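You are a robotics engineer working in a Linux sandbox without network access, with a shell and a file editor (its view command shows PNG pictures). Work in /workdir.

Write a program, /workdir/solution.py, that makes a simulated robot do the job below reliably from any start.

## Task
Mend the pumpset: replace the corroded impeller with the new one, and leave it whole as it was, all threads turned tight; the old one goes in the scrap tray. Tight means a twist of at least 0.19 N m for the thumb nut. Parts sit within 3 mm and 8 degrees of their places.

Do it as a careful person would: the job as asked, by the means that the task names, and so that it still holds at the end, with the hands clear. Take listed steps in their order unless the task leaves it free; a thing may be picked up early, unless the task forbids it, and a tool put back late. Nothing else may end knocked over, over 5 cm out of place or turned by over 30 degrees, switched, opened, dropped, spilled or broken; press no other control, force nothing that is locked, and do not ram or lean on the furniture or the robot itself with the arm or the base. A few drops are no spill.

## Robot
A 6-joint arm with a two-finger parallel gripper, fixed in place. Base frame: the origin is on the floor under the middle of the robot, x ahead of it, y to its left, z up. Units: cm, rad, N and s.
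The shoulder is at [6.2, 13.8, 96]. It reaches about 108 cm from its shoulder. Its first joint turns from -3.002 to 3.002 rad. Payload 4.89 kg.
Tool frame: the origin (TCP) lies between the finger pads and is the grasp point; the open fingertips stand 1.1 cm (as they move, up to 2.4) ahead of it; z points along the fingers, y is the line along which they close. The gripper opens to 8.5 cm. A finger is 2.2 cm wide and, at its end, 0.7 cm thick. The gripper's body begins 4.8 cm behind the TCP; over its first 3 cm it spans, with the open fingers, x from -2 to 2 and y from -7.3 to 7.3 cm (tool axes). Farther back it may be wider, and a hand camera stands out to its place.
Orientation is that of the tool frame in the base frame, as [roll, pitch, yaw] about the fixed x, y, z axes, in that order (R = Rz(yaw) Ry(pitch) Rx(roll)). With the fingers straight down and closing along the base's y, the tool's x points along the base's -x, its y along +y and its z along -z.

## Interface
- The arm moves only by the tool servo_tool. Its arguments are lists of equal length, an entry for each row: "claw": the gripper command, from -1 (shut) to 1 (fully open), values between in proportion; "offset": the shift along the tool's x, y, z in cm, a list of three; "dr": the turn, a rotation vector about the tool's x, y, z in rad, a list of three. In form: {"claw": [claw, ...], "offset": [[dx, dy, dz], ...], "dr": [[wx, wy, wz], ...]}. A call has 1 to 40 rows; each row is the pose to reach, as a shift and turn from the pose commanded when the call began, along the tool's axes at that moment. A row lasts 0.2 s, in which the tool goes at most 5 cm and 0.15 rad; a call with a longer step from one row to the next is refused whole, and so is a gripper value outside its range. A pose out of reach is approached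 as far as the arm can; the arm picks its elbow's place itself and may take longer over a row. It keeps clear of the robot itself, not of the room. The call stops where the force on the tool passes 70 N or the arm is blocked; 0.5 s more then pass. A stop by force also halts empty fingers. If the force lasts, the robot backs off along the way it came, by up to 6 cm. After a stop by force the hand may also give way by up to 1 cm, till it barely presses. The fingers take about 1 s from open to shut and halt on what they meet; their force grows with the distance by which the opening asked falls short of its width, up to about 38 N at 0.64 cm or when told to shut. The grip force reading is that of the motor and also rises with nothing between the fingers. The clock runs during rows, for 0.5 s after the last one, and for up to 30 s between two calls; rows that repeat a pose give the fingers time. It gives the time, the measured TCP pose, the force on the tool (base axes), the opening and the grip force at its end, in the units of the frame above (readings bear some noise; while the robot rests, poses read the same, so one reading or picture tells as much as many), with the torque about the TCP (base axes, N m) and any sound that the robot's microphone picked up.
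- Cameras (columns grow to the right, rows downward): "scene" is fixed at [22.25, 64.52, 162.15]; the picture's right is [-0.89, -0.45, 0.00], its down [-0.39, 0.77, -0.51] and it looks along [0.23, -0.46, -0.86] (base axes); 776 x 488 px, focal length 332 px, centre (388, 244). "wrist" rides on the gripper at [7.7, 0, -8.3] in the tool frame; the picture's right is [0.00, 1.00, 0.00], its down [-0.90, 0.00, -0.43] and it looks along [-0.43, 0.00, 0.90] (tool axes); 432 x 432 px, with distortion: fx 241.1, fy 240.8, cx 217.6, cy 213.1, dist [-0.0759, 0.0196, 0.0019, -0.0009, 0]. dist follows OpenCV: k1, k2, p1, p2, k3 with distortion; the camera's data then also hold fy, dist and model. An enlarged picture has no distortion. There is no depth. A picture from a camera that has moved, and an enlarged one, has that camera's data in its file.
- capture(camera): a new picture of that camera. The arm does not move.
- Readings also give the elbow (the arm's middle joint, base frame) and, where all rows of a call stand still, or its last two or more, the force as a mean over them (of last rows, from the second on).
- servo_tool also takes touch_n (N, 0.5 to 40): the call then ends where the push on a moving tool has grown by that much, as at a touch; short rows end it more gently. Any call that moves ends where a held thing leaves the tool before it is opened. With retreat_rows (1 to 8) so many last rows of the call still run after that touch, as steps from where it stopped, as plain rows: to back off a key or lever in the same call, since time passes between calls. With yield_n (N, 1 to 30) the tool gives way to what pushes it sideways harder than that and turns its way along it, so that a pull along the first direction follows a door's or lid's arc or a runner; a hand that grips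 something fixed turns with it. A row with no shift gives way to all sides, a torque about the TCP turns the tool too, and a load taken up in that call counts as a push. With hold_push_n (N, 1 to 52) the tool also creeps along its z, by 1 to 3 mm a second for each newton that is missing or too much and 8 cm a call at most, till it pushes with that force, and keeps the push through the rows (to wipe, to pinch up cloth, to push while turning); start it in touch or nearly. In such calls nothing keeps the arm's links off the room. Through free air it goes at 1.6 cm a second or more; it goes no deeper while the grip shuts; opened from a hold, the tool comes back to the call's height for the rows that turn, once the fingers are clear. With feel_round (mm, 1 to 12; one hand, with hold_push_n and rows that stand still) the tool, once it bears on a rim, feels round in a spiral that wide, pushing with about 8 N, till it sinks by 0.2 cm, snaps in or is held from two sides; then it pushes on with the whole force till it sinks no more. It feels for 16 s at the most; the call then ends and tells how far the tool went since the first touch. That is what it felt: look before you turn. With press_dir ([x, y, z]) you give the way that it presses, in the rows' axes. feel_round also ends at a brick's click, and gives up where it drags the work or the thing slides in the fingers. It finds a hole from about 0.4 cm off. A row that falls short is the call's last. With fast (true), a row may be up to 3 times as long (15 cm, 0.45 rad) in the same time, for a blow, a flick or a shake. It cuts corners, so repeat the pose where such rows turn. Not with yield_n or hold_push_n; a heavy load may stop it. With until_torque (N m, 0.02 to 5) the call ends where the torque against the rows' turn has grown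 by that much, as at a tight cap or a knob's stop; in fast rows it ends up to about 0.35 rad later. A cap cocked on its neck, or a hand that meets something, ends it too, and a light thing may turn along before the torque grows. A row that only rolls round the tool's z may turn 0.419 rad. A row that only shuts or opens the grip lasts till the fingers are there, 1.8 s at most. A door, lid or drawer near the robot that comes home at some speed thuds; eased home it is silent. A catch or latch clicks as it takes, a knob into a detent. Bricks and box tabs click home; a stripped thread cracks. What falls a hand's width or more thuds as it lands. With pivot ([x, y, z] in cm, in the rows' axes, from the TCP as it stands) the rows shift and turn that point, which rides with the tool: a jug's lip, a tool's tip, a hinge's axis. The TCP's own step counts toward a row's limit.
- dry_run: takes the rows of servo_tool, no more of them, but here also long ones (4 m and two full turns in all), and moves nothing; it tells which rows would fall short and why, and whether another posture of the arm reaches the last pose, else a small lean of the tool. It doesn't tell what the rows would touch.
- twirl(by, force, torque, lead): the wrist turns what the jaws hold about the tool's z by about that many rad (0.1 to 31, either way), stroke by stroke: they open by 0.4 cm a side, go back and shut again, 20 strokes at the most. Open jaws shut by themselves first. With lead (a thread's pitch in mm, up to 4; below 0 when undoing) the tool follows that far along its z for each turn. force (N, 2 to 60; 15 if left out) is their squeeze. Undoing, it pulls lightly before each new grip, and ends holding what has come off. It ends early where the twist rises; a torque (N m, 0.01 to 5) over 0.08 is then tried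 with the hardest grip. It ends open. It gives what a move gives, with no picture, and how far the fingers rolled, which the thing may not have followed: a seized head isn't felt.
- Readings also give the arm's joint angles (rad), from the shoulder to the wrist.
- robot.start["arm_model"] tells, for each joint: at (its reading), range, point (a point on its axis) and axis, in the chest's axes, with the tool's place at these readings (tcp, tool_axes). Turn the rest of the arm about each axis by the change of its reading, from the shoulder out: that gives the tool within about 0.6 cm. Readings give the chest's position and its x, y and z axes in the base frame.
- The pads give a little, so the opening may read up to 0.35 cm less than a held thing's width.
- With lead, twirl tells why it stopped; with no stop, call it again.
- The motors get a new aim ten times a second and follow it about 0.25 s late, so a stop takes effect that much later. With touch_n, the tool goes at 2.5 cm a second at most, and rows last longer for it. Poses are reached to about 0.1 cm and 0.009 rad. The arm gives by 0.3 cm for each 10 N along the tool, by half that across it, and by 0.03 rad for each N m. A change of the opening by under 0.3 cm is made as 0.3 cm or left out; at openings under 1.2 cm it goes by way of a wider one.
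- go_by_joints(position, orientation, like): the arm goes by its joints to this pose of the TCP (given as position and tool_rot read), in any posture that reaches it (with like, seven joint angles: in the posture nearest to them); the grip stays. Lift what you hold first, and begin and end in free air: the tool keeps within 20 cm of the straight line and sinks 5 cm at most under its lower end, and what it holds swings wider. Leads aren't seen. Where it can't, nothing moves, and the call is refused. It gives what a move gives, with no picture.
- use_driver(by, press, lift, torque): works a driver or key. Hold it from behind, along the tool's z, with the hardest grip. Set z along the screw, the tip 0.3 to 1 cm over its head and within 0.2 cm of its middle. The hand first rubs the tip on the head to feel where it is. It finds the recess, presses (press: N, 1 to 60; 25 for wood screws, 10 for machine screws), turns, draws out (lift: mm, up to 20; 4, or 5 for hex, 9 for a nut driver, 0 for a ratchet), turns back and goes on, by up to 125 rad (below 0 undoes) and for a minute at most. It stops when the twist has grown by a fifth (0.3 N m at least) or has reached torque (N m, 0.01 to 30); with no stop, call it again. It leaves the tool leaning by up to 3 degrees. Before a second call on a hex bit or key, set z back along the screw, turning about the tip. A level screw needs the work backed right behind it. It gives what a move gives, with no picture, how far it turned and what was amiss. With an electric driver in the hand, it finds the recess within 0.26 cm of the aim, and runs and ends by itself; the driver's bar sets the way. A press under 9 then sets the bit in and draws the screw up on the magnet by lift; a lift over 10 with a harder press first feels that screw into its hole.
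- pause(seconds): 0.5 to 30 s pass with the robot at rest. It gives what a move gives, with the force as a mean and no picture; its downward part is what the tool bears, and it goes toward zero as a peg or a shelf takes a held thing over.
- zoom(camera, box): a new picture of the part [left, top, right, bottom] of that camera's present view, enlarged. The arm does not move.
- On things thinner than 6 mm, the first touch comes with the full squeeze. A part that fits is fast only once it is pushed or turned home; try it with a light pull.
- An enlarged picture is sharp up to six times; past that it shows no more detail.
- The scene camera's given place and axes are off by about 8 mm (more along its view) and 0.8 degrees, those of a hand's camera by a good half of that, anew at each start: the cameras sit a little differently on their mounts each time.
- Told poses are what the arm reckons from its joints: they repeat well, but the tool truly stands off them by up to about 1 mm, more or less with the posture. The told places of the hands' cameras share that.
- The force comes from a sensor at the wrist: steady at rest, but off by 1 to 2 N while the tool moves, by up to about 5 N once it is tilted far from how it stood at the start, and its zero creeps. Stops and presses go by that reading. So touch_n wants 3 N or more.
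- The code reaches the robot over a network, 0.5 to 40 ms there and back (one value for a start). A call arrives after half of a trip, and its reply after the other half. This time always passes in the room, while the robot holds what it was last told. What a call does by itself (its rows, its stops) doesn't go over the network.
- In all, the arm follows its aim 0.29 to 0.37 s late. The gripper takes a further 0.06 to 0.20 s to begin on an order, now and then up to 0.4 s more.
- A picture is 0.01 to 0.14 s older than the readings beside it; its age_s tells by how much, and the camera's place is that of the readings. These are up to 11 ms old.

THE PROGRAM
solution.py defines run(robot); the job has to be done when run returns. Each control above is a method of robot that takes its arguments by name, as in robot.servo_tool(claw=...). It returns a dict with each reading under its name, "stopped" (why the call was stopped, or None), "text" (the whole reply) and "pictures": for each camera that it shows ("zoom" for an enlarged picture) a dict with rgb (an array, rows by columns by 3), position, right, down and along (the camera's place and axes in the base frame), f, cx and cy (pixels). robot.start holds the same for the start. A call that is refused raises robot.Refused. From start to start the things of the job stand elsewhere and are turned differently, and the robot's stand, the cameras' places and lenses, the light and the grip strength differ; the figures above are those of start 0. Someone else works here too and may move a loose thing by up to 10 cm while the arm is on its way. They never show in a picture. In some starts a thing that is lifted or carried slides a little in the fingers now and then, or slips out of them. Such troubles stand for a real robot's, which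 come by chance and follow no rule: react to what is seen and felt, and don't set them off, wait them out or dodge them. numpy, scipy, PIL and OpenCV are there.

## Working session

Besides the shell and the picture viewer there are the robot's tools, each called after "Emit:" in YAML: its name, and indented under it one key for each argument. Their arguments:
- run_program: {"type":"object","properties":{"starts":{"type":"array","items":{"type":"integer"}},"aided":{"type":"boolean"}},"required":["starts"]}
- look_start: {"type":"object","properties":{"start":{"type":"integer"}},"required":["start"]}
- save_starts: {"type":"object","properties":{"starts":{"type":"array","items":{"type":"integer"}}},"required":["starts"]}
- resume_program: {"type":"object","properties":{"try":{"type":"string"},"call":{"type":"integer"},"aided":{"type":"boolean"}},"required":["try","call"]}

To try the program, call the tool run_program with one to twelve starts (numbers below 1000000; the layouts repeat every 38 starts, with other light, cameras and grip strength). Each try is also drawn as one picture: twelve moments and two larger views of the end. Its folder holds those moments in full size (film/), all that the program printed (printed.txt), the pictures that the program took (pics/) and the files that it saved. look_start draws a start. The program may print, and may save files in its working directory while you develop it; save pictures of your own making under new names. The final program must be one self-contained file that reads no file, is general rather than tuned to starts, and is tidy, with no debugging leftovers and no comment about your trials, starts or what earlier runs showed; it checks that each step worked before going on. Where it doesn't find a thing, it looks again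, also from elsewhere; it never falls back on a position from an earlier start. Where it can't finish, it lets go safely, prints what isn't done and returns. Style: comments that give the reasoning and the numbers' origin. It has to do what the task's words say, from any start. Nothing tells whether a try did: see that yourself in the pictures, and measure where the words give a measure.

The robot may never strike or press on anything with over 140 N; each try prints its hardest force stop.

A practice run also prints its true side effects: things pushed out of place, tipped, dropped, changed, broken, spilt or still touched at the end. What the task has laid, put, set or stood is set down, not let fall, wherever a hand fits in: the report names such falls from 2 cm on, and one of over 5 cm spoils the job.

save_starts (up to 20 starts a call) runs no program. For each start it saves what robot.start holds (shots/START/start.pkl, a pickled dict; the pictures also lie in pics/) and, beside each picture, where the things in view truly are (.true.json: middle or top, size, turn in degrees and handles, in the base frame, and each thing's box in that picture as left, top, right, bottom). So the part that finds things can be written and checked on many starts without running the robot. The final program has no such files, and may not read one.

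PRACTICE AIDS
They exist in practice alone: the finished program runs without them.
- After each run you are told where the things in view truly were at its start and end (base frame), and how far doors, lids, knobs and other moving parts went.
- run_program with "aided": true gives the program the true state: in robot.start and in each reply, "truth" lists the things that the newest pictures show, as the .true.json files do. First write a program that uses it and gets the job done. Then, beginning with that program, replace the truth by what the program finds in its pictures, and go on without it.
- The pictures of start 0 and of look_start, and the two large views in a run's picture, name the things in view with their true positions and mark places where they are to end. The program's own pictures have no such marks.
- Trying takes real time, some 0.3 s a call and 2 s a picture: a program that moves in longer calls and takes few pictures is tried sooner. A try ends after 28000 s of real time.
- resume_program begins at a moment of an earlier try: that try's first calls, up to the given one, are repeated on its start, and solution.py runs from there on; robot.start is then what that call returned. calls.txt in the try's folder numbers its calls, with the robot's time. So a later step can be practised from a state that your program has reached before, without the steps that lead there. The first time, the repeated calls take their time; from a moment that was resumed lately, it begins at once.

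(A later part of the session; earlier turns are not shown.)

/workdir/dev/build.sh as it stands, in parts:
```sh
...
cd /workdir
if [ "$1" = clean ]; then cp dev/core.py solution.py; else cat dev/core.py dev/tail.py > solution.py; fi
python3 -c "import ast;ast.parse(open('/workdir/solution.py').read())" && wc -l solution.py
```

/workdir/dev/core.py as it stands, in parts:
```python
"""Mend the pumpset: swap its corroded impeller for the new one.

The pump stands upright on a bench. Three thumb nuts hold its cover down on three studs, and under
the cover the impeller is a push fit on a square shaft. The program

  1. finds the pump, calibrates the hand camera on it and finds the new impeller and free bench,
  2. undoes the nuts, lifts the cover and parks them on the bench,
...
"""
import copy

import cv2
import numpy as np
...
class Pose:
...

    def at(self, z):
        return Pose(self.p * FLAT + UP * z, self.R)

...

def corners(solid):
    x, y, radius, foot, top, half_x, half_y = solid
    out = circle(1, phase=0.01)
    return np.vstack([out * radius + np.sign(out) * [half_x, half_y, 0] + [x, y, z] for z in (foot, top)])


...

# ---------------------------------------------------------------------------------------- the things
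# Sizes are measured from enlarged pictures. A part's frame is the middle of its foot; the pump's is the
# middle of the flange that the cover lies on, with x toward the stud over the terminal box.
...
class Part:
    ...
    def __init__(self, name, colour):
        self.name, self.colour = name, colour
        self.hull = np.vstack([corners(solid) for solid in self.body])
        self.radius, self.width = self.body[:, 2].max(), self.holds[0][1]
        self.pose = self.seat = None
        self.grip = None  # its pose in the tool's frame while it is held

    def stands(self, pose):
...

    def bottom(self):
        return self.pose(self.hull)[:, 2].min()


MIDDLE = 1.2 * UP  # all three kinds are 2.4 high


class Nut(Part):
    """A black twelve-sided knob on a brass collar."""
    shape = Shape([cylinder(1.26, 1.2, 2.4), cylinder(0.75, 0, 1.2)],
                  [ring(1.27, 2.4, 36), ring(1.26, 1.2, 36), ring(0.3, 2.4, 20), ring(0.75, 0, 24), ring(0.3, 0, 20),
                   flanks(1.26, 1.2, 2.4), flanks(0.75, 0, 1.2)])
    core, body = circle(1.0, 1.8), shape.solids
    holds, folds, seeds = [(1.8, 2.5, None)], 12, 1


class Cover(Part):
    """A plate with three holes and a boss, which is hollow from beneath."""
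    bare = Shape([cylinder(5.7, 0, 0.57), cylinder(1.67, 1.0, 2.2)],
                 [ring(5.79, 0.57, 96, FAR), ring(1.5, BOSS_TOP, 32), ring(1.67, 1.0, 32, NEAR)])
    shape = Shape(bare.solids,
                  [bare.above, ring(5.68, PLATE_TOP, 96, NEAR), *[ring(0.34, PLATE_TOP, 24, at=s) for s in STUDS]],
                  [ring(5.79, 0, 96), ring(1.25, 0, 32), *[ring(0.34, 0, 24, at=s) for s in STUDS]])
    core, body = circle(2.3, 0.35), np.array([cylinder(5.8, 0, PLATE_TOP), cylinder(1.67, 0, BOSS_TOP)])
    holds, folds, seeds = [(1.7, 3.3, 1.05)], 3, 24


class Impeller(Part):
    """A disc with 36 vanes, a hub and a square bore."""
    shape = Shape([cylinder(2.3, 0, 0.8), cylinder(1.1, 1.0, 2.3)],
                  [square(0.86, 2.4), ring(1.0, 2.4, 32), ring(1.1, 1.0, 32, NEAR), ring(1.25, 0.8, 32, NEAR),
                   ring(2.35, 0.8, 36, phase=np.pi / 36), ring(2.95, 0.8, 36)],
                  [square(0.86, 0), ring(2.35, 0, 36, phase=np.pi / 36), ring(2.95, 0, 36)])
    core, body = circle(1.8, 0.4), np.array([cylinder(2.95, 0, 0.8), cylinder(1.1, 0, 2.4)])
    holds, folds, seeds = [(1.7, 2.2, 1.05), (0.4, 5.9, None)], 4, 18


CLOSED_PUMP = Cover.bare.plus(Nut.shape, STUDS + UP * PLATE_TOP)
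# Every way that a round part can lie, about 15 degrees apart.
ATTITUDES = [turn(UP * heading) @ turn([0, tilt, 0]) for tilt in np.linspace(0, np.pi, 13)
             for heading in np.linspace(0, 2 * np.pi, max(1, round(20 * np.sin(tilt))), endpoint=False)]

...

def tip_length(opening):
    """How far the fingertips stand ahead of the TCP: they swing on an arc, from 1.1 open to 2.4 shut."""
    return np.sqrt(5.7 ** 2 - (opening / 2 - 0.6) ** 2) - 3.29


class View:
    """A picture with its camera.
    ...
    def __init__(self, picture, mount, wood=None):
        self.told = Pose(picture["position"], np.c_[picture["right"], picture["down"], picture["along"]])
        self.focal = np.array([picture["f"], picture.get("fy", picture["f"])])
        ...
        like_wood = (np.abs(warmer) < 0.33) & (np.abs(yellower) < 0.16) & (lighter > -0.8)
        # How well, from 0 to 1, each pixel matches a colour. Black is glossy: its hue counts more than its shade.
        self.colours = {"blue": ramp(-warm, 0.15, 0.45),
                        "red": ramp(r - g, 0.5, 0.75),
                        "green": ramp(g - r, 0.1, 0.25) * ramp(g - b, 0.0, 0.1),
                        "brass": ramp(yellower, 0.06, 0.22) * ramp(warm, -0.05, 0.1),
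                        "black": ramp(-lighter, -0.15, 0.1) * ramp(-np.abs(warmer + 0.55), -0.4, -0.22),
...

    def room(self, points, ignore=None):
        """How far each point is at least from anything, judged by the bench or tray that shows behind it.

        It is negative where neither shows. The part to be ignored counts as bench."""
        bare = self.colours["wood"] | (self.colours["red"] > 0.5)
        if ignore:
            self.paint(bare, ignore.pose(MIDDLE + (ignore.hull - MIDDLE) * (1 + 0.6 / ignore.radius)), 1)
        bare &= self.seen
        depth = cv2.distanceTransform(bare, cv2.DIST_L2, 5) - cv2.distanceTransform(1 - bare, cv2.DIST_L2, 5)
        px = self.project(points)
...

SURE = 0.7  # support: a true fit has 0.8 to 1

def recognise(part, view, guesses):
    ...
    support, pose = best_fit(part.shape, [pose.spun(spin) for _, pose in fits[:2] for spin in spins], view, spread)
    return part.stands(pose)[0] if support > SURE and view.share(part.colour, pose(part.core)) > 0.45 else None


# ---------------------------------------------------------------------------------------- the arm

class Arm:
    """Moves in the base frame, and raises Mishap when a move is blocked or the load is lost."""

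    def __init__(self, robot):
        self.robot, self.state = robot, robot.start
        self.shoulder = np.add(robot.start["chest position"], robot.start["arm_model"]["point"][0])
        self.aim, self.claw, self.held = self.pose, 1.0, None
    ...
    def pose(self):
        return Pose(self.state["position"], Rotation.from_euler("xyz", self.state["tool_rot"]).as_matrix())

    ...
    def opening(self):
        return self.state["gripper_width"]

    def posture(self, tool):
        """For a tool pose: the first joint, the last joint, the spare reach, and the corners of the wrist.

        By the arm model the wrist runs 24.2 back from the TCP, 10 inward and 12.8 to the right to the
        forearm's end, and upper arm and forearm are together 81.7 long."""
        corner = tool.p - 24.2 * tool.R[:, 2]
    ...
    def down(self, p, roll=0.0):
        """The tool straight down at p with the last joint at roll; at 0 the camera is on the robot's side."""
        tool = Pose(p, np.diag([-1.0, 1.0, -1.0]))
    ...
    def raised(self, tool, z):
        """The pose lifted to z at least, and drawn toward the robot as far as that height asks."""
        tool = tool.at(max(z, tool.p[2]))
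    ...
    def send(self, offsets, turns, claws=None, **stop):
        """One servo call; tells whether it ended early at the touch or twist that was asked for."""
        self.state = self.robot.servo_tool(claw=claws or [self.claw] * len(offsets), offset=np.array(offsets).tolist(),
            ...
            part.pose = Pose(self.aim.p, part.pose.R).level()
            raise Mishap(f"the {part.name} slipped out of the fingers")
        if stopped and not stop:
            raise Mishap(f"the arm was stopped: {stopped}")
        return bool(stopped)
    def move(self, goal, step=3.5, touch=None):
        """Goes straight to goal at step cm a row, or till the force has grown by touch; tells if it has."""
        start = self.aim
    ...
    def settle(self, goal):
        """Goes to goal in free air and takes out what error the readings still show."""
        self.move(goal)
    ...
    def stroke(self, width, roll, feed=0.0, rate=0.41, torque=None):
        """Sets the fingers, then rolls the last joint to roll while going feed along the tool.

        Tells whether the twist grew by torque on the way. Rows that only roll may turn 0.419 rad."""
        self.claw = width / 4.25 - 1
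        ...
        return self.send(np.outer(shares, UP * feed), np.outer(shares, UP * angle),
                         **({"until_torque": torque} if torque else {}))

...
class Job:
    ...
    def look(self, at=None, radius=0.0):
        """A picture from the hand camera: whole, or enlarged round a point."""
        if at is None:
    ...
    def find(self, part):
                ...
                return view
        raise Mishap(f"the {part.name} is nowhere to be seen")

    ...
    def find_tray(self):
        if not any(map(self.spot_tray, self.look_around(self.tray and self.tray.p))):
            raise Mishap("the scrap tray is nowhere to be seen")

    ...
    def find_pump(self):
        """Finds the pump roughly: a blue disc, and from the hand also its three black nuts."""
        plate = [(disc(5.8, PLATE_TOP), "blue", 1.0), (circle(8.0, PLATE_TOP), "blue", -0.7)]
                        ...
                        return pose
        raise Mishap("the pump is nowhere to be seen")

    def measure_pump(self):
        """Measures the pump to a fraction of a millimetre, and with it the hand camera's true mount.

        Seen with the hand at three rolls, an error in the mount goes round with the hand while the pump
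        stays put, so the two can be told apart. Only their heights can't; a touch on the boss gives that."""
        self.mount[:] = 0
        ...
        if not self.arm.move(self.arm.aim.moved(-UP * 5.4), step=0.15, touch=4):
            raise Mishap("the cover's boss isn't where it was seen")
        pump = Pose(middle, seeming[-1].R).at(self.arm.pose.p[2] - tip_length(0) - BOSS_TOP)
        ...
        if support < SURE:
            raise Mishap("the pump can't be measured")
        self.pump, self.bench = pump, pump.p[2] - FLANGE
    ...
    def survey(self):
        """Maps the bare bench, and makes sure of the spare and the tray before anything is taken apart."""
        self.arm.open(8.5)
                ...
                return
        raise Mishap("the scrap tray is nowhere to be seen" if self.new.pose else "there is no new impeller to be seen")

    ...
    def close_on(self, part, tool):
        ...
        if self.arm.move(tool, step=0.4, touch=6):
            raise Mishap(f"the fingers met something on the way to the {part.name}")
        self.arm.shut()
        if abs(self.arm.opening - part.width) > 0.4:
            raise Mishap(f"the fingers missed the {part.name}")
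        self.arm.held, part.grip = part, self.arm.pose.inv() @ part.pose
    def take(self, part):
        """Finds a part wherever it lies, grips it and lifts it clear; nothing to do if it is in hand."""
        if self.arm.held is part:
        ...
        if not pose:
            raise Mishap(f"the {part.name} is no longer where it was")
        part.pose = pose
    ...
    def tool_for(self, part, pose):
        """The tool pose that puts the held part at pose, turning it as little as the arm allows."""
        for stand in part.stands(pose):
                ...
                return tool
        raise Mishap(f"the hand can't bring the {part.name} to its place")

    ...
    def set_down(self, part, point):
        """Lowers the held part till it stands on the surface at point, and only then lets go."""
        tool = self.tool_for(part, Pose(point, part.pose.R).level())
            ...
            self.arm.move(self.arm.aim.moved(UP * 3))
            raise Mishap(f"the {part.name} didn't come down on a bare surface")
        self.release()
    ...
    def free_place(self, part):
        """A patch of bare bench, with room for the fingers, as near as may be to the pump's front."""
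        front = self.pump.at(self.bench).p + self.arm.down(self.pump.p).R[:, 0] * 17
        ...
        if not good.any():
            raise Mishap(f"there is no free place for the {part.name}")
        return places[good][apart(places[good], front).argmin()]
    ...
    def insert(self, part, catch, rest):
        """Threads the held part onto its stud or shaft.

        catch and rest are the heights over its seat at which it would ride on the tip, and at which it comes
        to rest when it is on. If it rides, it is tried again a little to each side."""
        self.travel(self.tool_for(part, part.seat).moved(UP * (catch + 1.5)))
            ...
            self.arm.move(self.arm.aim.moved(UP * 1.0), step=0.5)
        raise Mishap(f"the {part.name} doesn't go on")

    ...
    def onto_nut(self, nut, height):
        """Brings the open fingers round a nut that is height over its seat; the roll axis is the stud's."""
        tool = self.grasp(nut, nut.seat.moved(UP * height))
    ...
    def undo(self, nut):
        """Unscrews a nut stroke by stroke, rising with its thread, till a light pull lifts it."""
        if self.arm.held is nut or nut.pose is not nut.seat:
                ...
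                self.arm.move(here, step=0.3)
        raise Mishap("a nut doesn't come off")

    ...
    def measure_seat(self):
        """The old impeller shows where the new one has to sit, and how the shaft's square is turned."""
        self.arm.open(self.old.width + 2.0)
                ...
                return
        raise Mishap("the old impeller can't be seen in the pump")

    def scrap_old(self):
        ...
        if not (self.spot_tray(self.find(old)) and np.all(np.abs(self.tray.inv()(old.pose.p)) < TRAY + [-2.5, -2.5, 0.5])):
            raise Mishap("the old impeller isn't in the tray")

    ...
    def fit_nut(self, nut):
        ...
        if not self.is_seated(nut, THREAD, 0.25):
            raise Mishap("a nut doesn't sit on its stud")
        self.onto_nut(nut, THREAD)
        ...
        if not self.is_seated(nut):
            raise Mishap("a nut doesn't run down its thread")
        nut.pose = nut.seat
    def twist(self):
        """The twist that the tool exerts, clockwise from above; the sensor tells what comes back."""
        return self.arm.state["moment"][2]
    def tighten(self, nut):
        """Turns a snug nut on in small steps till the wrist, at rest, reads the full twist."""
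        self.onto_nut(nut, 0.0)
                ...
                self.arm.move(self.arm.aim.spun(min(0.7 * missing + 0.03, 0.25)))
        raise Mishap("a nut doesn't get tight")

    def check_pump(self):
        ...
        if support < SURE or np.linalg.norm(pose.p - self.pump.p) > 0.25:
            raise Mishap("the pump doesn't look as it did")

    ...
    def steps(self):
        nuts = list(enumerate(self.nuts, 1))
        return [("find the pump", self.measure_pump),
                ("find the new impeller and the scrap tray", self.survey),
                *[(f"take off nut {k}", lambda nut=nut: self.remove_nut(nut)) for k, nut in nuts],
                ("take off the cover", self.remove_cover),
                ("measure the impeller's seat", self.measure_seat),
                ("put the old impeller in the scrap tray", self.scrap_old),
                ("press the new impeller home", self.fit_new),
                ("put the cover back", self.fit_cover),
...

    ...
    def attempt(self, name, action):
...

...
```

View /workdir/dev/m.jpg

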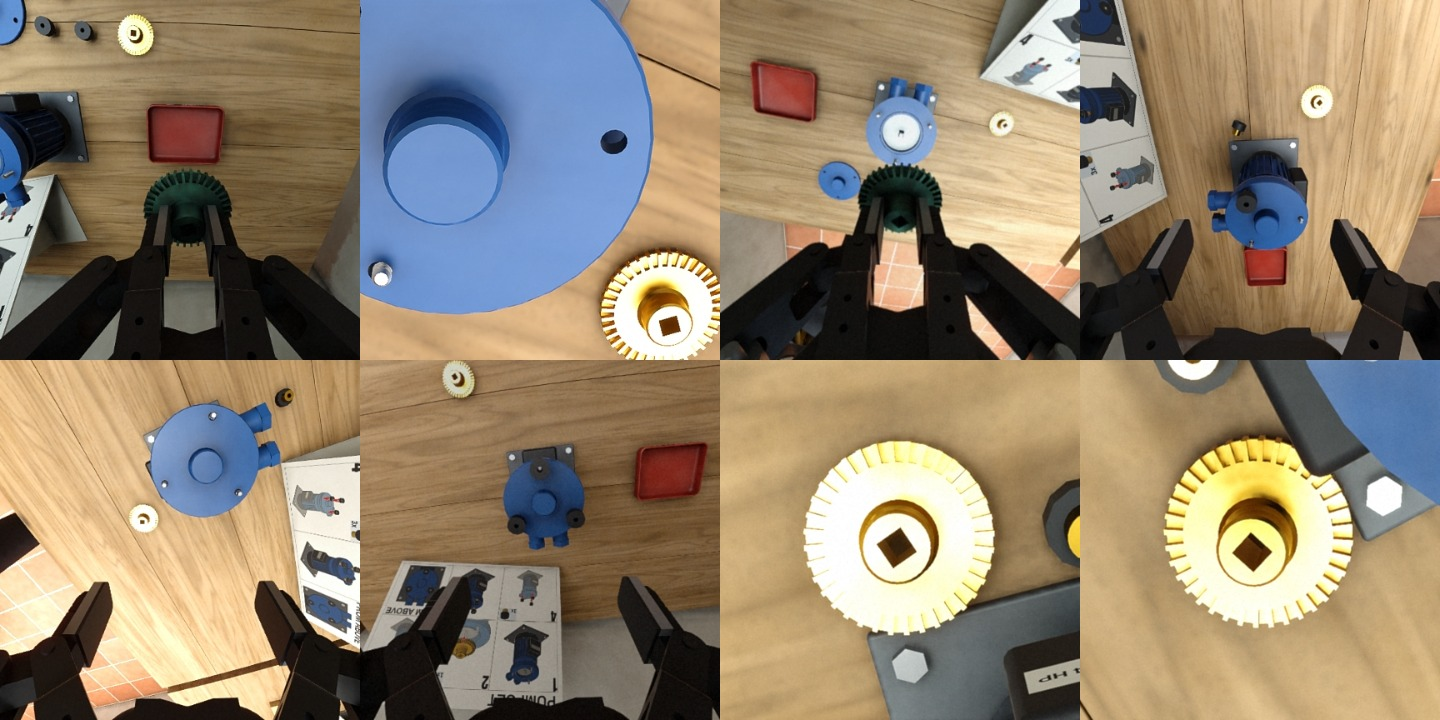

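```bash
cd /workdir; python3 - <<'E'
s=open('dev/core.py').read()
head=s[:s.index('# ---------------------------------------------------------------------------------------- the arm')]
def rep(a,b):
    global head
    assert head.count(a)==1,(a,head.count(a))
    head=head.replace(a,b)
rep('''        # How well, from 0 to 1, each pixel matches a colour. Black is glossy: its hue counts more than its shade.
''','''        glare = ramp(g - min(self.wood[2] + 0.45, 5.55), -0.12, 0) * ramp(-warmer, 0.1, 0.25)
        # How well, from 0 to 1, each pixel matches a colour. Brass turns white where it mirrors a lamp,
        # and the black is glossy, so that its hue counts more than its shade.
''')
rep('''"brass": ramp(yellower, 0.06, 0.22) * ramp(warm, -0.05, 0.1),''','''"brass": np.maximum(ramp(yellower, 0.06, 0.22), glare) * ramp(warm, -0.12, 0.0),''')
rep('''def corners(solid):
    x, y, radius, foot, top, half_x, half_y = solid
    out = circle(1, phase=0.01)
    return np.vstack([out * radius + np.sign(out) * [half_x, half_y, 0] + [x, y, z] for z in (foot, top)])
''','''def hull(solids, margin=0.0):
    """Points that span the solids, with a margin round their sides."""
    out = circle(1, phase=0.01)
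    return np.vstack([out * (radius + margin) + np.sign(out) * [half_x, half_y, 0] + [x, y, z]
                      for x, y, radius, foot, top, half_x, half_y in solids for z in (foot, top)])
''')
rep('''        self.hull = np.vstack([corners(solid) for solid in self.body])
        self.radius, self.width = self.body[:, 2].max(), self.holds[0][1]
''','''        self.hull, self.radius, self.width = hull(self.body), self.body[:, 2].max(), self.holds[0][1]
''')
rep('''    def room(self, points, ignore=None):
        """How far each point is at least from anything, judged by the bench or tray that shows behind it.

        It is negative where neither shows. The part to be ignored counts as bench."""
        bare = self.colours["wood"] | (self.colours["red"] > 0.5)
        if ignore:
            self.paint(bare, ignore.pose(MIDDLE + (ignore.hull - MIDDLE) * (1 + 0.6 / ignore.radius)), 1)
        bare &= self.seen
''','''    def room(self, points, known):
        """How far each point is at least from anything but the known things, judged by the bench behind it.

        It is negative where no bench shows."""
        bare = self.colours["wood"].copy()
        for corners in known:
            self.paint(bare, corners, 1)
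        bare &= self.seen
''')
rep('''SURE = 0.7  # support: a true fit has 0.8 to 1''','''SURE = 0.72  # support: a true fit has 0.8 to 1, a false one about half of that''')
rep('''    return part.stands(pose)[0] if support > SURE and view.share(part.colour, pose(part.core)) > 0.45 else None
''','''    if support < SURE or view.share(part.colour, pose(part.core)) < 0.25:
        return None
    if pose.R[2, 2] > np.cos(0.07):  # as near upright as a fit can tell
        pose = fit(part.shape, pose.level(), [view], [0.5, 0.5, 1.0, 0, 0, 0.1], reach=0.12)[1]
    return part.stands(pose)[0]
''')
# the hand goes before the things, as the parts tell how they can be gripped
rep('''def tip_length(opening):
    """How far the fingertips stand ahead of the TCP: they swing on an arc, from 1.1 open to 2.4 shut."""
    return np.sqrt(5.7 ** 2 - (opening / 2 - 0.6) ** 2) - 3.29


''','')
rep('''# ---------------------------------------------------------------------------------------- the things
''','''# ---------------------------------------------------------------------------------------- the hand

SPARE = 0.9   # the fingers open this much wider than a part: round a nut on its stud they still pass the boss
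STEEP = 1.15  # the most that the hand can tilt with its fingertips on the bench and its body over it

# A way to stand the hand: its pose, the fingers' opening, the part's width and pose in it, and how awkward it is.
Way = namedtuple("Way", "tool opening width pose cost")


def tip_length(opening):
    """How far the fingertips stand ahead of the TCP: they swing on an arc, from 1.1 open to 2.4 shut."""
    return np.sqrt(5.7 ** 2 - (opening / 2 - 0.6) ** 2) - 3.29


def tip_corners(opening):
    """The fingertips' outer corners, from the point midway between them."""
    return np.array([(x, y * (opening / 2 + 0.72), 0) for x in (-1.1, 1.1) for y in (-1, 1)])


def hand_balls(opening):
    """Balls (x, y, z, radius) in the tool's frame that hold the fingers, the gripper and its camera."""
    y, tip = opening / 2, tip_length(opening)
    finger = [(x, y + 0.38, tip - back, 0.42) for x in (-0.7, 0, 0.7) for back in (0.42, 1.2)]
    finger += [(0, y + 0.7, tip - 3, 1.3), (0, y + 1.0, tip - 5.2, 1.6), (0, 4.35 + 0.22 * y, -7, 2.0)]
    body = [(0, 0, -8, 3.5), (0, 0, -11.5, 3.9), (4.5, 0, -11, 2.5), (8.5, 0, -10, 3.5)]
    return np.vstack([finger, np.multiply(finger, [1, -1, 1, 1]), body,
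                      np.c_[tip_corners(opening) + UP * tip, np.zeros(4)]])


def stand_off(tool):
    """The pose from which the hand goes in along its fingers; a tilted hand needs a longer way."""
    return tool.ahead(-4 - 6 * tool.lean)


# ---------------------------------------------------------------------------------------- the things
''')
rep('''    def at(self, z):
''','''    def ahead(self, distance):
        """Shifted along its own z."""
        return Pose(self(UP * distance), self.R)

    def at(self, z):
''')
rep('import copy\n','import copy\nfrom collections import namedtuple\n')
rep('''    def bottom(self):
        return self.pose(self.hull)[:, 2].min()
''','''    def bottom(self):
        return self.pose(self.hull)[:, 2].min()

    def way(self, tips, opening, width, pose, cost):
        """The grasp with the fingertips at tips. It costs the more, the less it lets the hand stand the part up."""
        axis = tips.R.T @ pose.R[:, 2]
        skew = np.arccos(np.clip(-axis[2], -1, 1))
        # To stand it up, the hand tilts by the skew; not far, if the camera then hangs under it.
        left = max(0.0, skew - (1.1 if axis[0] > -0.3 else 0.5))
        return Way(tips.ahead(-tip_length(width)), opening, width, pose,
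                   cost + 6 * left + tips.lean + 2 * min(skew, 0.5))

    def grasps(self):
        """Yields the ways to grip the part as it lies: across a hold, the fingers at any angle to its axis."""
        axis, floor = self.pose.R[:, 2], self.bottom()
        level = unit(np.cross(UP if self.pose.lean > 0.01 else np.array([1.0, 0, 0]), axis))
        for y in [turn(axis * spin) @ level for spin in np.arange(24) * np.pi / 12]:
            plumb = unit(y * y[2] - UP * 1.000001)
            for z in [turn(y * lean) @ plumb for lean in np.arange(-7, 8) * 0.15] + [-axis]:
                for rank, (height, width, shoulder) in enumerate(self.holds):
                    if -z[2] < np.cos(STEEP) or (shoulder and -z @ axis < 0.55):
                        continue
                    # The pads take the hold as deep as they can without their corners meeting anything.
                    hold, ends = self.pose(UP * height), tip_corners(width + SPARE)
                    tips = Pose(hold + 1.25 * z, np.c_[np.cross(y, z), y, z])
                    if shoulder:
                        tips = tips.moved(axis * max(0.0, shoulder - np.min((tips(ends) - self.pose.p) @ axis)))
                    tips = tips.moved(UP * max(0.0, floor + 0.2 - tips(ends)[:, 2].min()))
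                    aside, off, ahead = tips.inv()(hold)
                    if abs(aside) < 0.9 and abs(off) < 0.2 and ahead < -0.1:
                        yield self.way(tips, width + SPARE, width, self.pose, 1.5 * rank + ahead)

    def releases(self, tool, point):
        """Yields the ways to set the held part down at point, the more upright the better."""
        tilt = tipping(-UP, self.grip.R[:, 2])
        skew = np.linalg.norm(tilt)
        for lean in [min(skew, STEEP), *np.arange(0, min(skew, STEEP) - 0.1, 0.15)]:
            up = turn(tilt * lean / max(skew, 1e-9)) @ -UP
            R = turn(tipping(tool.R @ up, UP)) @ tool.R
            for heading in np.arange(24) * np.pi / 12:
                pose = self.resting(turn(UP * heading) @ R @ self.grip.R, point)
                yield Way(pose @ self.grip.inv(), self.bite + SPARE, self.bite, pose, 6 * (skew - lean))
''')
rep('''        self.grip = None  # its pose in the tool's frame while it is held
''','''        self.grip = self.bite = None  # while it is held: its pose in the tool's frame, and its width there
''')
rep('''    holds, folds, seeds = [(1.7, 3.3, 1.05)], 3, 24
''','''    holds, folds, seeds = [(1.7, 3.3, 1.05)], 3, 24

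    def grasps(self):
        """With its boss underneath it can only be pinched by the rim, and then swings into line with the pads."""
        yield from super().grasps()
        for out in circle(1) @ self.pose.R.T:
            rim, along = self.pose(UP * PLATE_TOP / 2) + out * self.radius, np.cross(self.pose.R[:, 2], out)
            for slant in np.arange(-4, 5) * 0.17:
                z = turn(along * slant) @ -out
                if -z[2] > np.cos(STEEP):
                    middle = rim - out * 0.65 / np.cos(slant)  # of the 1.3 that the pads take
                    pinched = Pose(middle).moved(rotvec=along * slant) @ self.pose.moved(-middle)
                    opening = PLATE_TOP / np.cos(slant) + 1.3 * abs(np.tan(slant)) + 0.5
                    for x in (along, -along):
                        tips = Pose(middle + 0.65 * z, np.c_[x, np.cross(z, x), z])
                        yield self.way(tips, max(opening, PLATE_TOP + SPARE), PLATE_TOP, pinched, 2 * abs(slant))
''')
open('dev/head.py','w').write(head)
E
cat > dev/rest.py <<'E'
# ---------------------------------------------------------------------------------------- the arm

class Arm:
    """Moves in the base frame, and raises Mishap when a move is blocked or the load is lost."""

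    def __init__(self, robot):
        self.robot, self.state = robot, robot.start
        self.shoulder = np.add(robot.start["chest position"], robot.start["arm_model"]["point"][0])
        self.aim, self.claw, self.held = self.pose, 1.0, None

    @property
    def pose(self):
        return Pose(self.state["position"], Rotation.from_euler("xyz", self.state["tool_rot"]).as_matrix())

    @property
    def opening(self):
        return self.state["gripper_width"]

    def posture(self, tool):
        """For a tool pose: the first joint, the last joint, the spare reach, and the corners of the wrist.

        By the arm model the wrist runs 24.2 back from the TCP, 10 inward and 12.8 to the right to the
        forearm's end, and upper arm and forearm are together 81.7 long."""
        corner = tool.p - 24.2 * tool.R[:, 2]
        dx, dy, _ = corner - self.shoulder
        swing = np.arctan2(dy, dx) - np.arcsin(min(1.0, 12.8 / np.hypot(dx, dy)))
        left = np.array([-np.sin(swing), np.cos(swing), 0])
        inward = unit(np.cross(left, tool.R[:, 2]))
        end = corner + 10 * inward - 12.8 * left
        roll = np.arctan2(-tool.R[:, 1] @ inward, tool.R[:, 0] @ inward)
        return swing, roll, 81.7 - np.linalg.norm(end - self.shoulder), np.array([corner, corner + 10 * inward, end])

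    def reaches(self, tool):
        """The last joint ends at 3.05; fingers that point back at the robot would meet its forearm."""
        _, roll, spare, _ = self.posture(tool)
        return spare > 0.3 and abs(roll) < 2.9 and tool.R[:, 2] @ unit((self.shoulder - tool.p) * FLAT) < 0.6

    def balls(self, tool, opening):
        """Balls (x, y, z, radius) that hold the hand, and the wrist and forearm, which are tubes of radius 4.8."""
        corners = np.vstack([tool(-15 * UP), self.posture(tool)[3]])
        corners = np.vstack([corners, corners[-1] + 15 * unit(self.shoulder - corners[-1])])
        tubes, hand = np.linspace(corners[:-1], corners[1:], 3, endpoint=False).reshape(-1, 3), hand_balls(opening)
        return np.vstack([np.c_[tool(hand[:, :3]), hand[:, 3]], np.c_[tubes, np.full(len(tubes), 4.8)]])

    def down(self, p, roll=0.0):
        """The tool straight down at p with the last joint at roll; at 0 the camera is on the robot's side."""
        tool = Pose(p, np.diag([-1.0, 1.0, -1.0]))
        return tool.spun(roll - self.posture(tool)[1])

    def raised(self, tool, z):
        """The pose lifted to z at least, and drawn toward the robot as far as that height asks."""
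        tool = tool.at(max(z, tool.p[2]))
        while self.posture(tool)[2] < 0.3 and apart(tool.p, self.shoulder) > 40:
            tool = tool.moved(0.2 * unit((self.shoulder - tool.p) * FLAT))
        return tool

    def send(self, offsets, turns, **stop):
        """One servo call; tells whether it ended early at the touch or twist that was asked for."""
        self.state = self.robot.servo_tool(claw=[self.claw] * len(offsets), offset=np.array(offsets).tolist(),
                                           dr=np.array(turns).tolist(), **stop)
        stopped, part = self.state["stopped"], self.held
        self.aim = self.pose if stopped else self.aim @ Pose(offsets[-1], turn(turns[-1]))
        if part:
            part.pose = self.pose @ part.grip
            if self.opening < 0.4 * part.bite:
                self.held = None
                raise Mishap(f"the {part.name} slipped out of the fingers")
        if stopped and not stop:
            raise Mishap(f"the arm was stopped: {stopped}")
        return bool(stopped)

    def move(self, goal, step=3.5, touch=None):
        """Goes straight to goal at step cm a row, or till the force has grown by touch; tells if it has."""
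        start = self.aim
        lean = tipping(start.R[:, 2], goal.R[:, 2])
        rest = (turn(lean) @ start.R).T @ goal.R
        twist = np.arctan2(rest[1, 0], rest[0, 0])
        # Of the two ways round, take the one on which the last joint stays within its range.
        (swing0, roll0, *_), (swing1, roll1, *_) = self.posture(start), self.posture(goal)
        twist += 2 * np.pi * round((roll1 - roll0 - wrap(swing1 - swing0) - twist) / (2 * np.pi))
        angle = np.linalg.norm(lean) + abs(twist)
        rows = int(max(np.linalg.norm(goal.p - start.p) / step, angle / 0.14)) + 1
        shares = np.r_[np.arange(1, rows + 1) / rows, 1, 1]  # the arm lags by two rows
        path = [start.moved((goal.p - start.p) * s, lean * s).spun(twist * s) for s in shares]
        size = 40 if angle < 3 else 20  # a rotation vector tells no more than half a turn
        for first in range(0, len(path), size):
            steps = [self.aim.inv() @ pose for pose in path[first:first + size]]
            if self.send([s.p for s in steps], [Rotation.from_matrix(s.R).as_rotvec() for s in steps],
                         **({"touch_n": touch} if touch else {})):
                return True
        return False

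    def settle(self, goal):
        """Goes to goal in free air and takes out what error the readings still show."""
        self.move(goal)
        self.aim = self.pose
        if np.linalg.norm(self.aim.p - goal.p) > 0.03:
            self.move(goal)

    def open(self, width):
        self.held, self.claw = None, width / 4.25 - 1
        self.send([np.zeros(3)] * 2, [np.zeros(3)] * 2)

    def shut(self):
        self.open(0.0)

    def hold(self, part, width):
        """Notes that the part, as it is believed to lie, is now in the fingers."""
        self.held, part.grip, part.bite = part, self.pose.inv() @ part.pose, width

    def stroke(self, width, roll, feed=0.0, rate=0.41, torque=None):
        """Sets the fingers, then rolls the last joint to roll while going feed along the tool.

        Tells whether the twist grew by torque on the way. Rows that only roll may turn 0.419 rad."""
        self.claw = width / 4.25 - 1
        angle = roll - self.posture(self.aim)[1]
        rows = int(abs(angle) / rate) + 1
        shares = np.arange(rows + 1) / rows
        return self.send(np.outer(shares, UP * feed), np.outer(shares, UP * angle),
                         **({"until_torque": torque} if torque else {}))


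# ---------------------------------------------------------------------------------------- the job

SWING = 2.7                               # a stroke rolls the last joint from this much on one side to the other
STROKE = 2 * SWING * PITCH / (2 * np.pi)  # and moves a nut this far along its thread
TIGHT = 0.33                              # N m: well over the 0.19 asked, and half of what makes the fingers slip
TRIES = 7


class Job:
    def __init__(self, robot):
        self.robot, self.arm = robot, Arm(robot)
        self.mount = np.zeros(6)
        self.first_tool, self.first_view = self.arm.pose, View(robot.start["pictures"]["wrist"], self.mount)
        self.wood = None
        self.bench = 74.0  # a usual bench height, for the first search; touching the pump gives the true one
        self.pump = self.tray = None
        self.overviews = []
        self.nuts = [Nut("thumb nut", "black") for _ in STUDS]
        self.cover = Cover("cover", "blue")
        self.old, self.new = Impeller("corroded impeller", "green"), Impeller("new impeller", "brass")
        self.parts = self.nuts + [self.cover, self.old, self.new]
        self.retry, self.random = 0, np.random.default_rng(0)

    # ------------------------------------------------------------------ getting about

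    def things(self, but=None):
        """The pose and the solids of all that is known to stand on the bench."""
        things = [(self.pump, PUMP), (self.pump, BASE), (self.tray, TRAY_SOLIDS)]
        things += [(part.pose, part.body) for part in self.parts if part not in (but, self.arm.held)]
        return [(pose, solids) for pose, solids in things if pose]

    def room(self, points, views):
        """How far the points are from things that aren't known, by the view that shows each best."""
        known = [pose(hull(solids, 0.6)) for pose, solids in self.things()]
        return np.max([view.room(points, known) for view in views], 0)

    def transit(self, goal):
        """The least TCP height at which the fingers and their load pass over everything on the way to goal."""
        aim, part = self.arm.aim, self.arm.held
        lean = max(aim.lean, goal.lean)
        hang = (part.grip(part.hull)[:, 2].max() if part else 2.4) + 8 * lean  # a tilted hand dips its camera
        track = np.linspace(aim.p, goal.p, 10)[:, None] * FLAT + circle(2 + (part.radius if part else 3), self.bench, 6)
        # Anything 7 across that isn't known is taken to be tall.
        if lean < 0.2 and self.overviews and self.room(track, self.overviews).min() > -3.5:
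            top = max(pose(hull(solids))[:, 2].max() for pose, solids in self.things())
        else:
            top = self.bench + TALL
        return top + 1.6 + hang  # a part can slide by 1.3 and still be held

    def travel(self, goal):
        """Up, across and down; by touch where the hand may come near the wall behind the pump."""
        height = self.transit(goal)
        for pose in (self.arm.raised(self.arm.aim, height), self.arm.raised(goal, height), goal):
            step = self.arm.aim.inv() @ pose
            if np.linalg.norm(step.p) < 0.05 and np.trace(step.R) > 2.9999:
                continue
            wary = False
            if self.pump:  # the wall is 14 or more behind it, and not quite square to it
                balls = self.arm.balls(pose, self.arm.opening)
                x, y, _ = self.pump.inv()(balls[:, :3]).T
                wary = np.any(balls[:, 3] - x + 0.25 * np.abs(y) > 14)
            if self.arm.move(pose, touch=12 if wary else None):
                raise Mishap("the hand met something on its way")

    def hover(self, point, height, roll=0.0):
        """Brings the camera over a point, but not close to the robot, with the TCP at this height over the bench."""
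        out = (point - self.arm.shoulder) * FLAT
        point = point * FLAT + unit(out) * max(0.0, 42 - np.linalg.norm(out))
        self.travel(self.arm.down(self.arm.raised(self.arm.down(point), self.bench + height).p, roll))

    def clearance(self, path, opening, part):
        """The least gap that hand and wrist keep to the bench and the known things on their way down to the path."""
        top = self.arm.raised(path[0], self.bench + TALL).p
        path = [path[0].moved((top - path[0].p) * share) for share in (0.7, 0.4, 0.2)] + path
        balls = np.vstack([self.arm.balls(pose, opening) for pose in path])
        near = [gaps(pose.inv()(balls[:, :3]), solids) for pose, solids in self.things(but=part)]
        return np.min(np.min(near + [balls[:, 2] - self.bench], 0) - balls[:, 3])

    def choose(self, part, ways, views):
        """The easiest of the ways that keep the hand clear, and how near it comes to things that aren't known."""
        ways = [way for way in ways if self.arm.reaches(way.tool) and self.arm.reaches(stand_off(way.tool))]
        best, least = None, np.inf
        if ways:
            balls = np.array([self.arm.balls(way.tool, way.opening) for way in ways])
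            crowding = np.clip(1 + balls[..., 3] - self.room(balls[..., :3], views), 0, 5)
            doubts = np.sum(crowding * (balls[..., 2] < self.bench + FLANGE - 1), 1)
            costs = 0.15 * doubts + [way.cost + 0.1 * abs(self.arm.posture(way.tool)[1]) for way in ways]
            # The way that seems best has failed once; let chance have a say.
            costs += self.random.uniform(0, 0.4 * max(0, self.retry - 1), len(ways))
            for i in np.argsort(costs):
                if costs[i] > least:
                    break
                tool = ways[i].tool
                gap = self.clearance([stand_off(tool), tool.ahead(-2), tool], ways[i].opening, part)
                if gap > 0.05 and costs[i] + max(0.0, 0.5 - gap) < least:
                    best, least = i, costs[i] + max(0.0, 0.5 - gap)
        if best is None:
            raise Mishap(f"the hand has no room or reach for the {part.name}")
        return ways[best], doubts[best]

    # ------------------------------------------------------------------ looking

    def look(self, at=None, radius=0.0):
        """A picture from the hand camera: whole, or enlarged round a point."""
        if at is None:
            view = View(self.robot.capture(camera="wrist")["pictures"]["wrist"], self.mount)
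            self.wood = view.wood
        else:
            # The camera rides on the tool, so the first picture's camera tells where the point shows now.
            point, size = (self.first_tool @ self.arm.pose.inv())(at), len(self.first_view.seen)
            half = np.clip(radius * self.first_view.scale(point), size / 12, size / 2)
            middle = np.clip(self.first_view.project(point), half, size - half)
            box = np.r_[middle - half, middle + half].round().astype(int).tolist()
            view = View(self.robot.zoom(camera="wrist", box=box)["pictures"]["zoom"], self.mount, self.wood)
        view.hide_hand(self.arm.pose, self.arm.opening)
        return view

    def overview(self, point, height, roll=0.0):
        """A whole picture from over a point, without what the hand holds."""
        self.hover(point, height, roll)
        part = self.arm.held
        return self.look().without([part.pose(hull(part.body, 0.5))] if part else [])

    def look_around(self, near=None):
        """Yields whole pictures: from over a likely place, then from all round the pump and along the bench."""
        if near:
            yield self.overview(near.p, 31)
        for x, y, height, roll in ((14, -16, 40, 0), (14, 16, 40, 0), (0, -18, 34, 1.6), (0, 18, 34, -1.6),
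                                   (0, 0, 40, 2.7), (30, 0, 40, 0), (14, -36, 40, 0), (14, 36, 40, 0),
                                   (10, -58, 40, 0), (10, 58, 40, 0)):
            yield self.overview(self.pump(np.array([x, y, 0])), height, roll)

    def twins(self, part):
        """The corners of the other parts of its kind, which it mustn't be taken for."""
        return [other.pose(other.hull) for other in self.parts
                if type(other) is type(part) and other is not part and other.pose]

    def track(self, part):
        """Measures a part that lies about as it is believed to; tells whether it does."""
        view = self.look(part.pose(MIDDLE), 1.15 * part.radius + 1.4)
        pose = recognise(part, view, [part.pose.moved(shift) for shift in grid(0.35, 0.35)])
        part.pose = pose or part.pose
        return bool(pose)

    def spot(self, part, view):
        """Seeks a part, however it lies, in what the hand camera sees now; tells whether it is found."""
        around = circle(part.radius + 1.0)
        template = [(disc(part.radius), part.colour, 1.0), (around, part.colour, -0.5), (around, "wood", 0.3)]
        places = view.camera().p * FLAT + UP * self.bench + MIDDLE + grid(45, 0.3 + part.radius / 12)
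        places = places[np.abs(apart(places, self.arm.shoulder) - 64) < 36]  # as far as the hand gets
        plain = view.without([self.pump(hull(PUMP)), self.pump(hull(BASE))] + self.twins(part))
        leads = [(score, pose.p - MIDDLE, 1.0 + 0.2 * part.radius)
                 for score, pose in plain.spots(template, places, least=0.5)]
        # On the pump and round its foot, colours tell nothing.
        nooks = self.pump(np.vstack([[0, 0, PLATE_TOP], [0, 0, -1], circle(7.5, -FLANGE, 6)]))
        leads += [(0.8, nook, 6.0 if nook[2] > self.bench + 1 else 4.5) for nook in nooks
                  if view.read(view.seen, view.project(nook)) and apart(nook, view.camera().p) < 30]
        near = (part.pose or self.pump).p
        for _, point, reach in sorted(leads, key=lambda lead: apart(lead[1], near) / 60 - lead[0]):
            close = self.look(point + MIDDLE, 1.15 * part.radius + reach).without(self.twins(part))
            pose = recognise(part, close, rough_poses(part, close, point, reach))
            if pose and pose.p[2] > self.bench - 1:
                part.pose = pose
                return True
        return False

    def find(self, part):
        """Finds a part wherever it is now, and returns a whole picture of its surroundings."""
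        for count, view in enumerate(self.look_around(part.pose)):
            if count == 0 and self.track(part):
                return view
            if self.spot(part, view):
                # A second look, from elsewhere, has to agree.
                for x, y in ((0, 0), (8, 11), (8, -11)):
                    view = self.overview(part.pose.p + self.pump.R @ [x, y, 0], 30)
                    if self.track(part):
                        return view
        raise Mishap(f"the {part.name} is nowhere to be seen")

    def spot_tray(self, view):
        """Seeks the red scrap tray in a whole picture, by its rim, as it may hold something; tells if it is found."""
        border = np.array([p for p in grid(1, 0.25) if np.abs(p).max() == 1])
        template = [(border * (TRAY - 0.6), "red", 1.0), (border * (TRAY + 1.2), "red", -1.0)]
        places = view.camera().p * FLAT + UP * (self.bench + TRAY_RIM) + grid(40, 1.5)
        blob = [(circle(4.5), "red", 1.0), (circle(10.5), "red", -1.0)]
        for _, rough in view.spots(blob, places, least=0.5, count=2):
            for _, pose in view.spots(template, rough.p + grid(3.2, 0.4), np.arange(0, np.pi, np.pi / 18), 0.65, 1):
                self.tray = pose.at(self.bench + TRAY_FLOOR)
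                return True
        return False

    def inspect(self):
        """Measures how the held part sits in the fingers, along which it may have slid; tells if that worked."""
        part, tool = self.arm.held, self.arm.pose
        view = self.look(part.pose(MIDDLE), 1.15 * part.radius + 1.2)
        slid = [part.pose.moved(tool.R[:, 2] * by) for by in (0, 0.3, 0.6, 0.9, 1.2, -0.3, -0.6)]
        support, pose = best_fit(part.shape, slid, view, [0.12, 0.12, 0.5, 0.02, 0.02, 0.05])
        if support > SURE:
            part.pose, part.grip = pose, tool.inv() @ pose
        return support > SURE

    def height(self, part):
        """Looks from just over a part's seat how high over it the part lies; inf if it lies askew or elsewhere."""
        if self.arm.held or apart(part.pose.p, part.seat.p) > 2:
            return np.inf
        if apart(self.arm.aim.p, part.seat.p) < 1:
            self.arm.move(self.arm.aim.at(part.seat.p[2] + 7.5))
        else:
            self.travel(self.arm.down(part.seat.p + UP * 7.5))
        view, seat = self.look(part.seat(MIDDLE), 1.15 * part.radius + 1.2), part.stands(part.seat)[0]
        support, pose = best_fit(part.shape, [seat.moved(UP * z) for z in np.arange(0, 2.1, 0.3)], view,
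                                 [0.05, 0.05, 1.0, 0.03, 0.03, 0.05])
        if support < SURE or apart(pose.p, seat.p) > 0.25 or pose.lean > 0.08:
            return np.inf
        part.pose = pose
        return pose.p[2] - seat.p[2]

    # ------------------------------------------------------------------ finding the pump

    def find_pump(self):
        """Finds the pump roughly: a blue disc, and from the hand also its three black nuts."""
        plate = [(disc(5.8, PLATE_TOP), "blue", 1.0), (circle(8.0, PLATE_TOP), "blue", -0.7)]
        whole = plate + [(np.vstack([disc(1.1, 2.6) + stud for stud in STUDS]), "black", 1.0)]
        places = self.arm.shoulder * FLAT + UP * (self.bench + FLANGE) + grid(100, 1.0)
        places = places[np.abs(apart(places, self.arm.shoulder) - 65) < 35]
        scene = View(self.robot.start["pictures"]["scene"], np.zeros(6))
        stations = [pose.p for _, pose in scene.spots(plate, places, least=0.2, count=3)]
        # Should the scene camera not show it, sweep the hand camera round the robot's front.
        stations += [self.arm.shoulder + turn(UP * a) @ [62, 0, 0] for a in (0.0, 0.7, 1.4, 2.1, -0.7, -1.4)]
        for point in stations:
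            for _, rough in self.overview(point, 37).spots(plate, places, least=0.35, count=2):
                view = self.overview(rough.p, 32)
                for _, pose in view.spots(whole, rough.p + grid(3.5, 0.25), np.arange(0, 2.09, 0.07), 0.9, 1):
                    view = self.look(pose.p, 8.5)
                    support, pose = fit(CLOSED_PUMP, pose, [view], [1, 1, 1.5, 0, 0, 0.1], reach=0.7)
                    if support > 0.5:  # lower than SURE, as the camera isn't calibrated yet
                        return pose
        raise Mishap("the pump is nowhere to be seen")

    def measure_pump(self):
        """Measures the pump to a fraction of a millimetre, and with it the hand camera's true mount.

        Seen with the hand at three rolls, an error in the mount goes round with the hand while the pump
        stays put, so the two can be told apart. Only their heights can't; a touch on the boss gives that."""
        self.mount[:] = 0
        self.arm.open(8.5)
        rough = self.find_pump()
        views, seeming = [self.look(rough.p, 8.5)], []
        for roll in (2.09, -2.09, 0.0):
            self.travel(self.arm.raised(self.arm.down(rough.p, roll), self.bench + TALL + 4))
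            views.append(self.look(rough.p, 8.5))
            seeming.append(max((fit(CLOSED_PUMP, rough.moved(s), views[-1:], [1, 1, 1, 0, 0, 0.05], reach=0.6)
                                for s in grid(1.4, 0.7)), key=lambda result: result[0])[1])
        middle = np.mean([pose.p for pose in seeming], 0)
        self.arm.shut()
        self.arm.move(self.arm.down(middle + UP * (BOSS_TOP + tip_length(0) + 2.8)))
        if not self.arm.move(self.arm.aim.moved(-UP * 5.4), step=0.15, touch=4):
            raise Mishap("the cover's boss isn't where it was seen")
        pump = Pose(middle, seeming[-1].R).at(self.arm.pose.p[2] - tip_length(0) - BOSS_TOP)
        self.arm.move(self.arm.aim.moved(UP * 2))
        self.mount[:3] = views[-1].told.R.T @ (pump.p - seeming[-1].p)
        support, pump = fit(CLOSED_PUMP, pump, views, [0.5, 0.5, 0, 0, 0, 0.05], [0.5] * 3 + [0.01] * 3, reach=0.6)
        if support < SURE:
            raise Mishap("the pump can't be measured")
        # The studs look alike every third of a turn; the two ports tell the back from the front.
        ports = np.array([(x, y, -0.5) for x in (-6.8, -7.5) for y in (-2.2, -1.5, 1.5, 2.2)])
        pump = max(self.cover.stands(pump), key=lambda pose: sum(view.share("blue", pose(ports)) for view in views))
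        self.pump, self.bench = pump, pump.p[2] - FLANGE
        self.cover.pose = self.cover.seat = pump
        for nut, stud in zip(self.nuts, STUDS):
            nut.pose = nut.seat = pump @ Pose(stud + UP * PLATE_TOP)

    def survey(self):
        """Maps the bare bench, and makes sure of the spare and the tray before anything is taken apart."""
        self.arm.open(8.5)
        views = []
        for view in self.look_around():
            views.append(view)
            found = [self.new.pose or self.spot(self.new, view), self.tray or self.spot_tray(view)]
            if all(found) and len(views) >= 2:
                self.overviews = views
                return
        raise Mishap("the scrap tray is nowhere to be seen" if self.new.pose else "there is no new impeller to be seen")

    # ------------------------------------------------------------------ picking and placing

    def reach_in(self, part, tool):
        """From just behind a grasp, feels its way forward to it."""
        self.arm.settle(tool.ahead(-2.6))
        if self.arm.move(tool, step=0.4, touch=6):
            raise Mishap(f"the fingers met something on the way to the {part.name}")

    def check_grip(self, part, width):
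        if not width - 0.45 < self.arm.opening < width + 0.9:
            raise Mishap(f"the fingers missed the {part.name}")

    def take(self, part):
        """Finds a part wherever it lies, grips it and lifts it clear; nothing to do if it is in hand."""
        if self.arm.held is part:
            return
        self.arm.open(8.5)
        views = [self.find(part)]
        planned, doubt = self.choose(part, part.grasps(), views + self.overviews * (part.pose.lean > 0))
        if doubt > 0.5:  # something is near: see it from both sides
            views += [self.overview(part.pose.p, 31, side) for side in (1.8, -1.8)]
            planned, _ = self.choose(part, part.grasps(), views + self.overviews)
        self.arm.open(planned.opening)
        self.travel(stand_off(planned.tool))
        # It may have been moved meanwhile, and from here it shows best.
        if not self.track(part):
            raise Mishap(f"the {part.name} is no longer where it was")
        way = min(part.grasps(), key=lambda w: np.linalg.norm(w.tool.R - planned.tool.R) + abs(w.width - planned.width))
        self.reach_in(part, way.tool)
        self.arm.shut()
        self.check_grip(part, way.width)
        part.pose = way.pose
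        self.arm.hold(part, way.width)
        self.lift(part)

    def lift(self, part):
        """Draws the held part clear: straight up off the pump, elsewhere back the way the hand came."""
        aim, on_pump = self.arm.aim, part.bottom() > self.pump.p[2] - 4
        # Slowly, for the sake of the studs and the shaft; a push fit lets go at 40 N or less.
        if self.arm.move(aim.moved(UP * 2.6) if on_pump else aim.ahead(-2.6 - 6 * aim.lean), step=0.25, touch=40):
            self.arm.open(part.bite + SPARE)
            raise Mishap(f"the {part.name} is stuck")
        out = (part.pose(MIDDLE) - self.pump.p) * FLAT
        under = 9.3 + part.radius - np.linalg.norm(out)  # the ports and the terminal box overhang
        if under > 0 and not on_pump:
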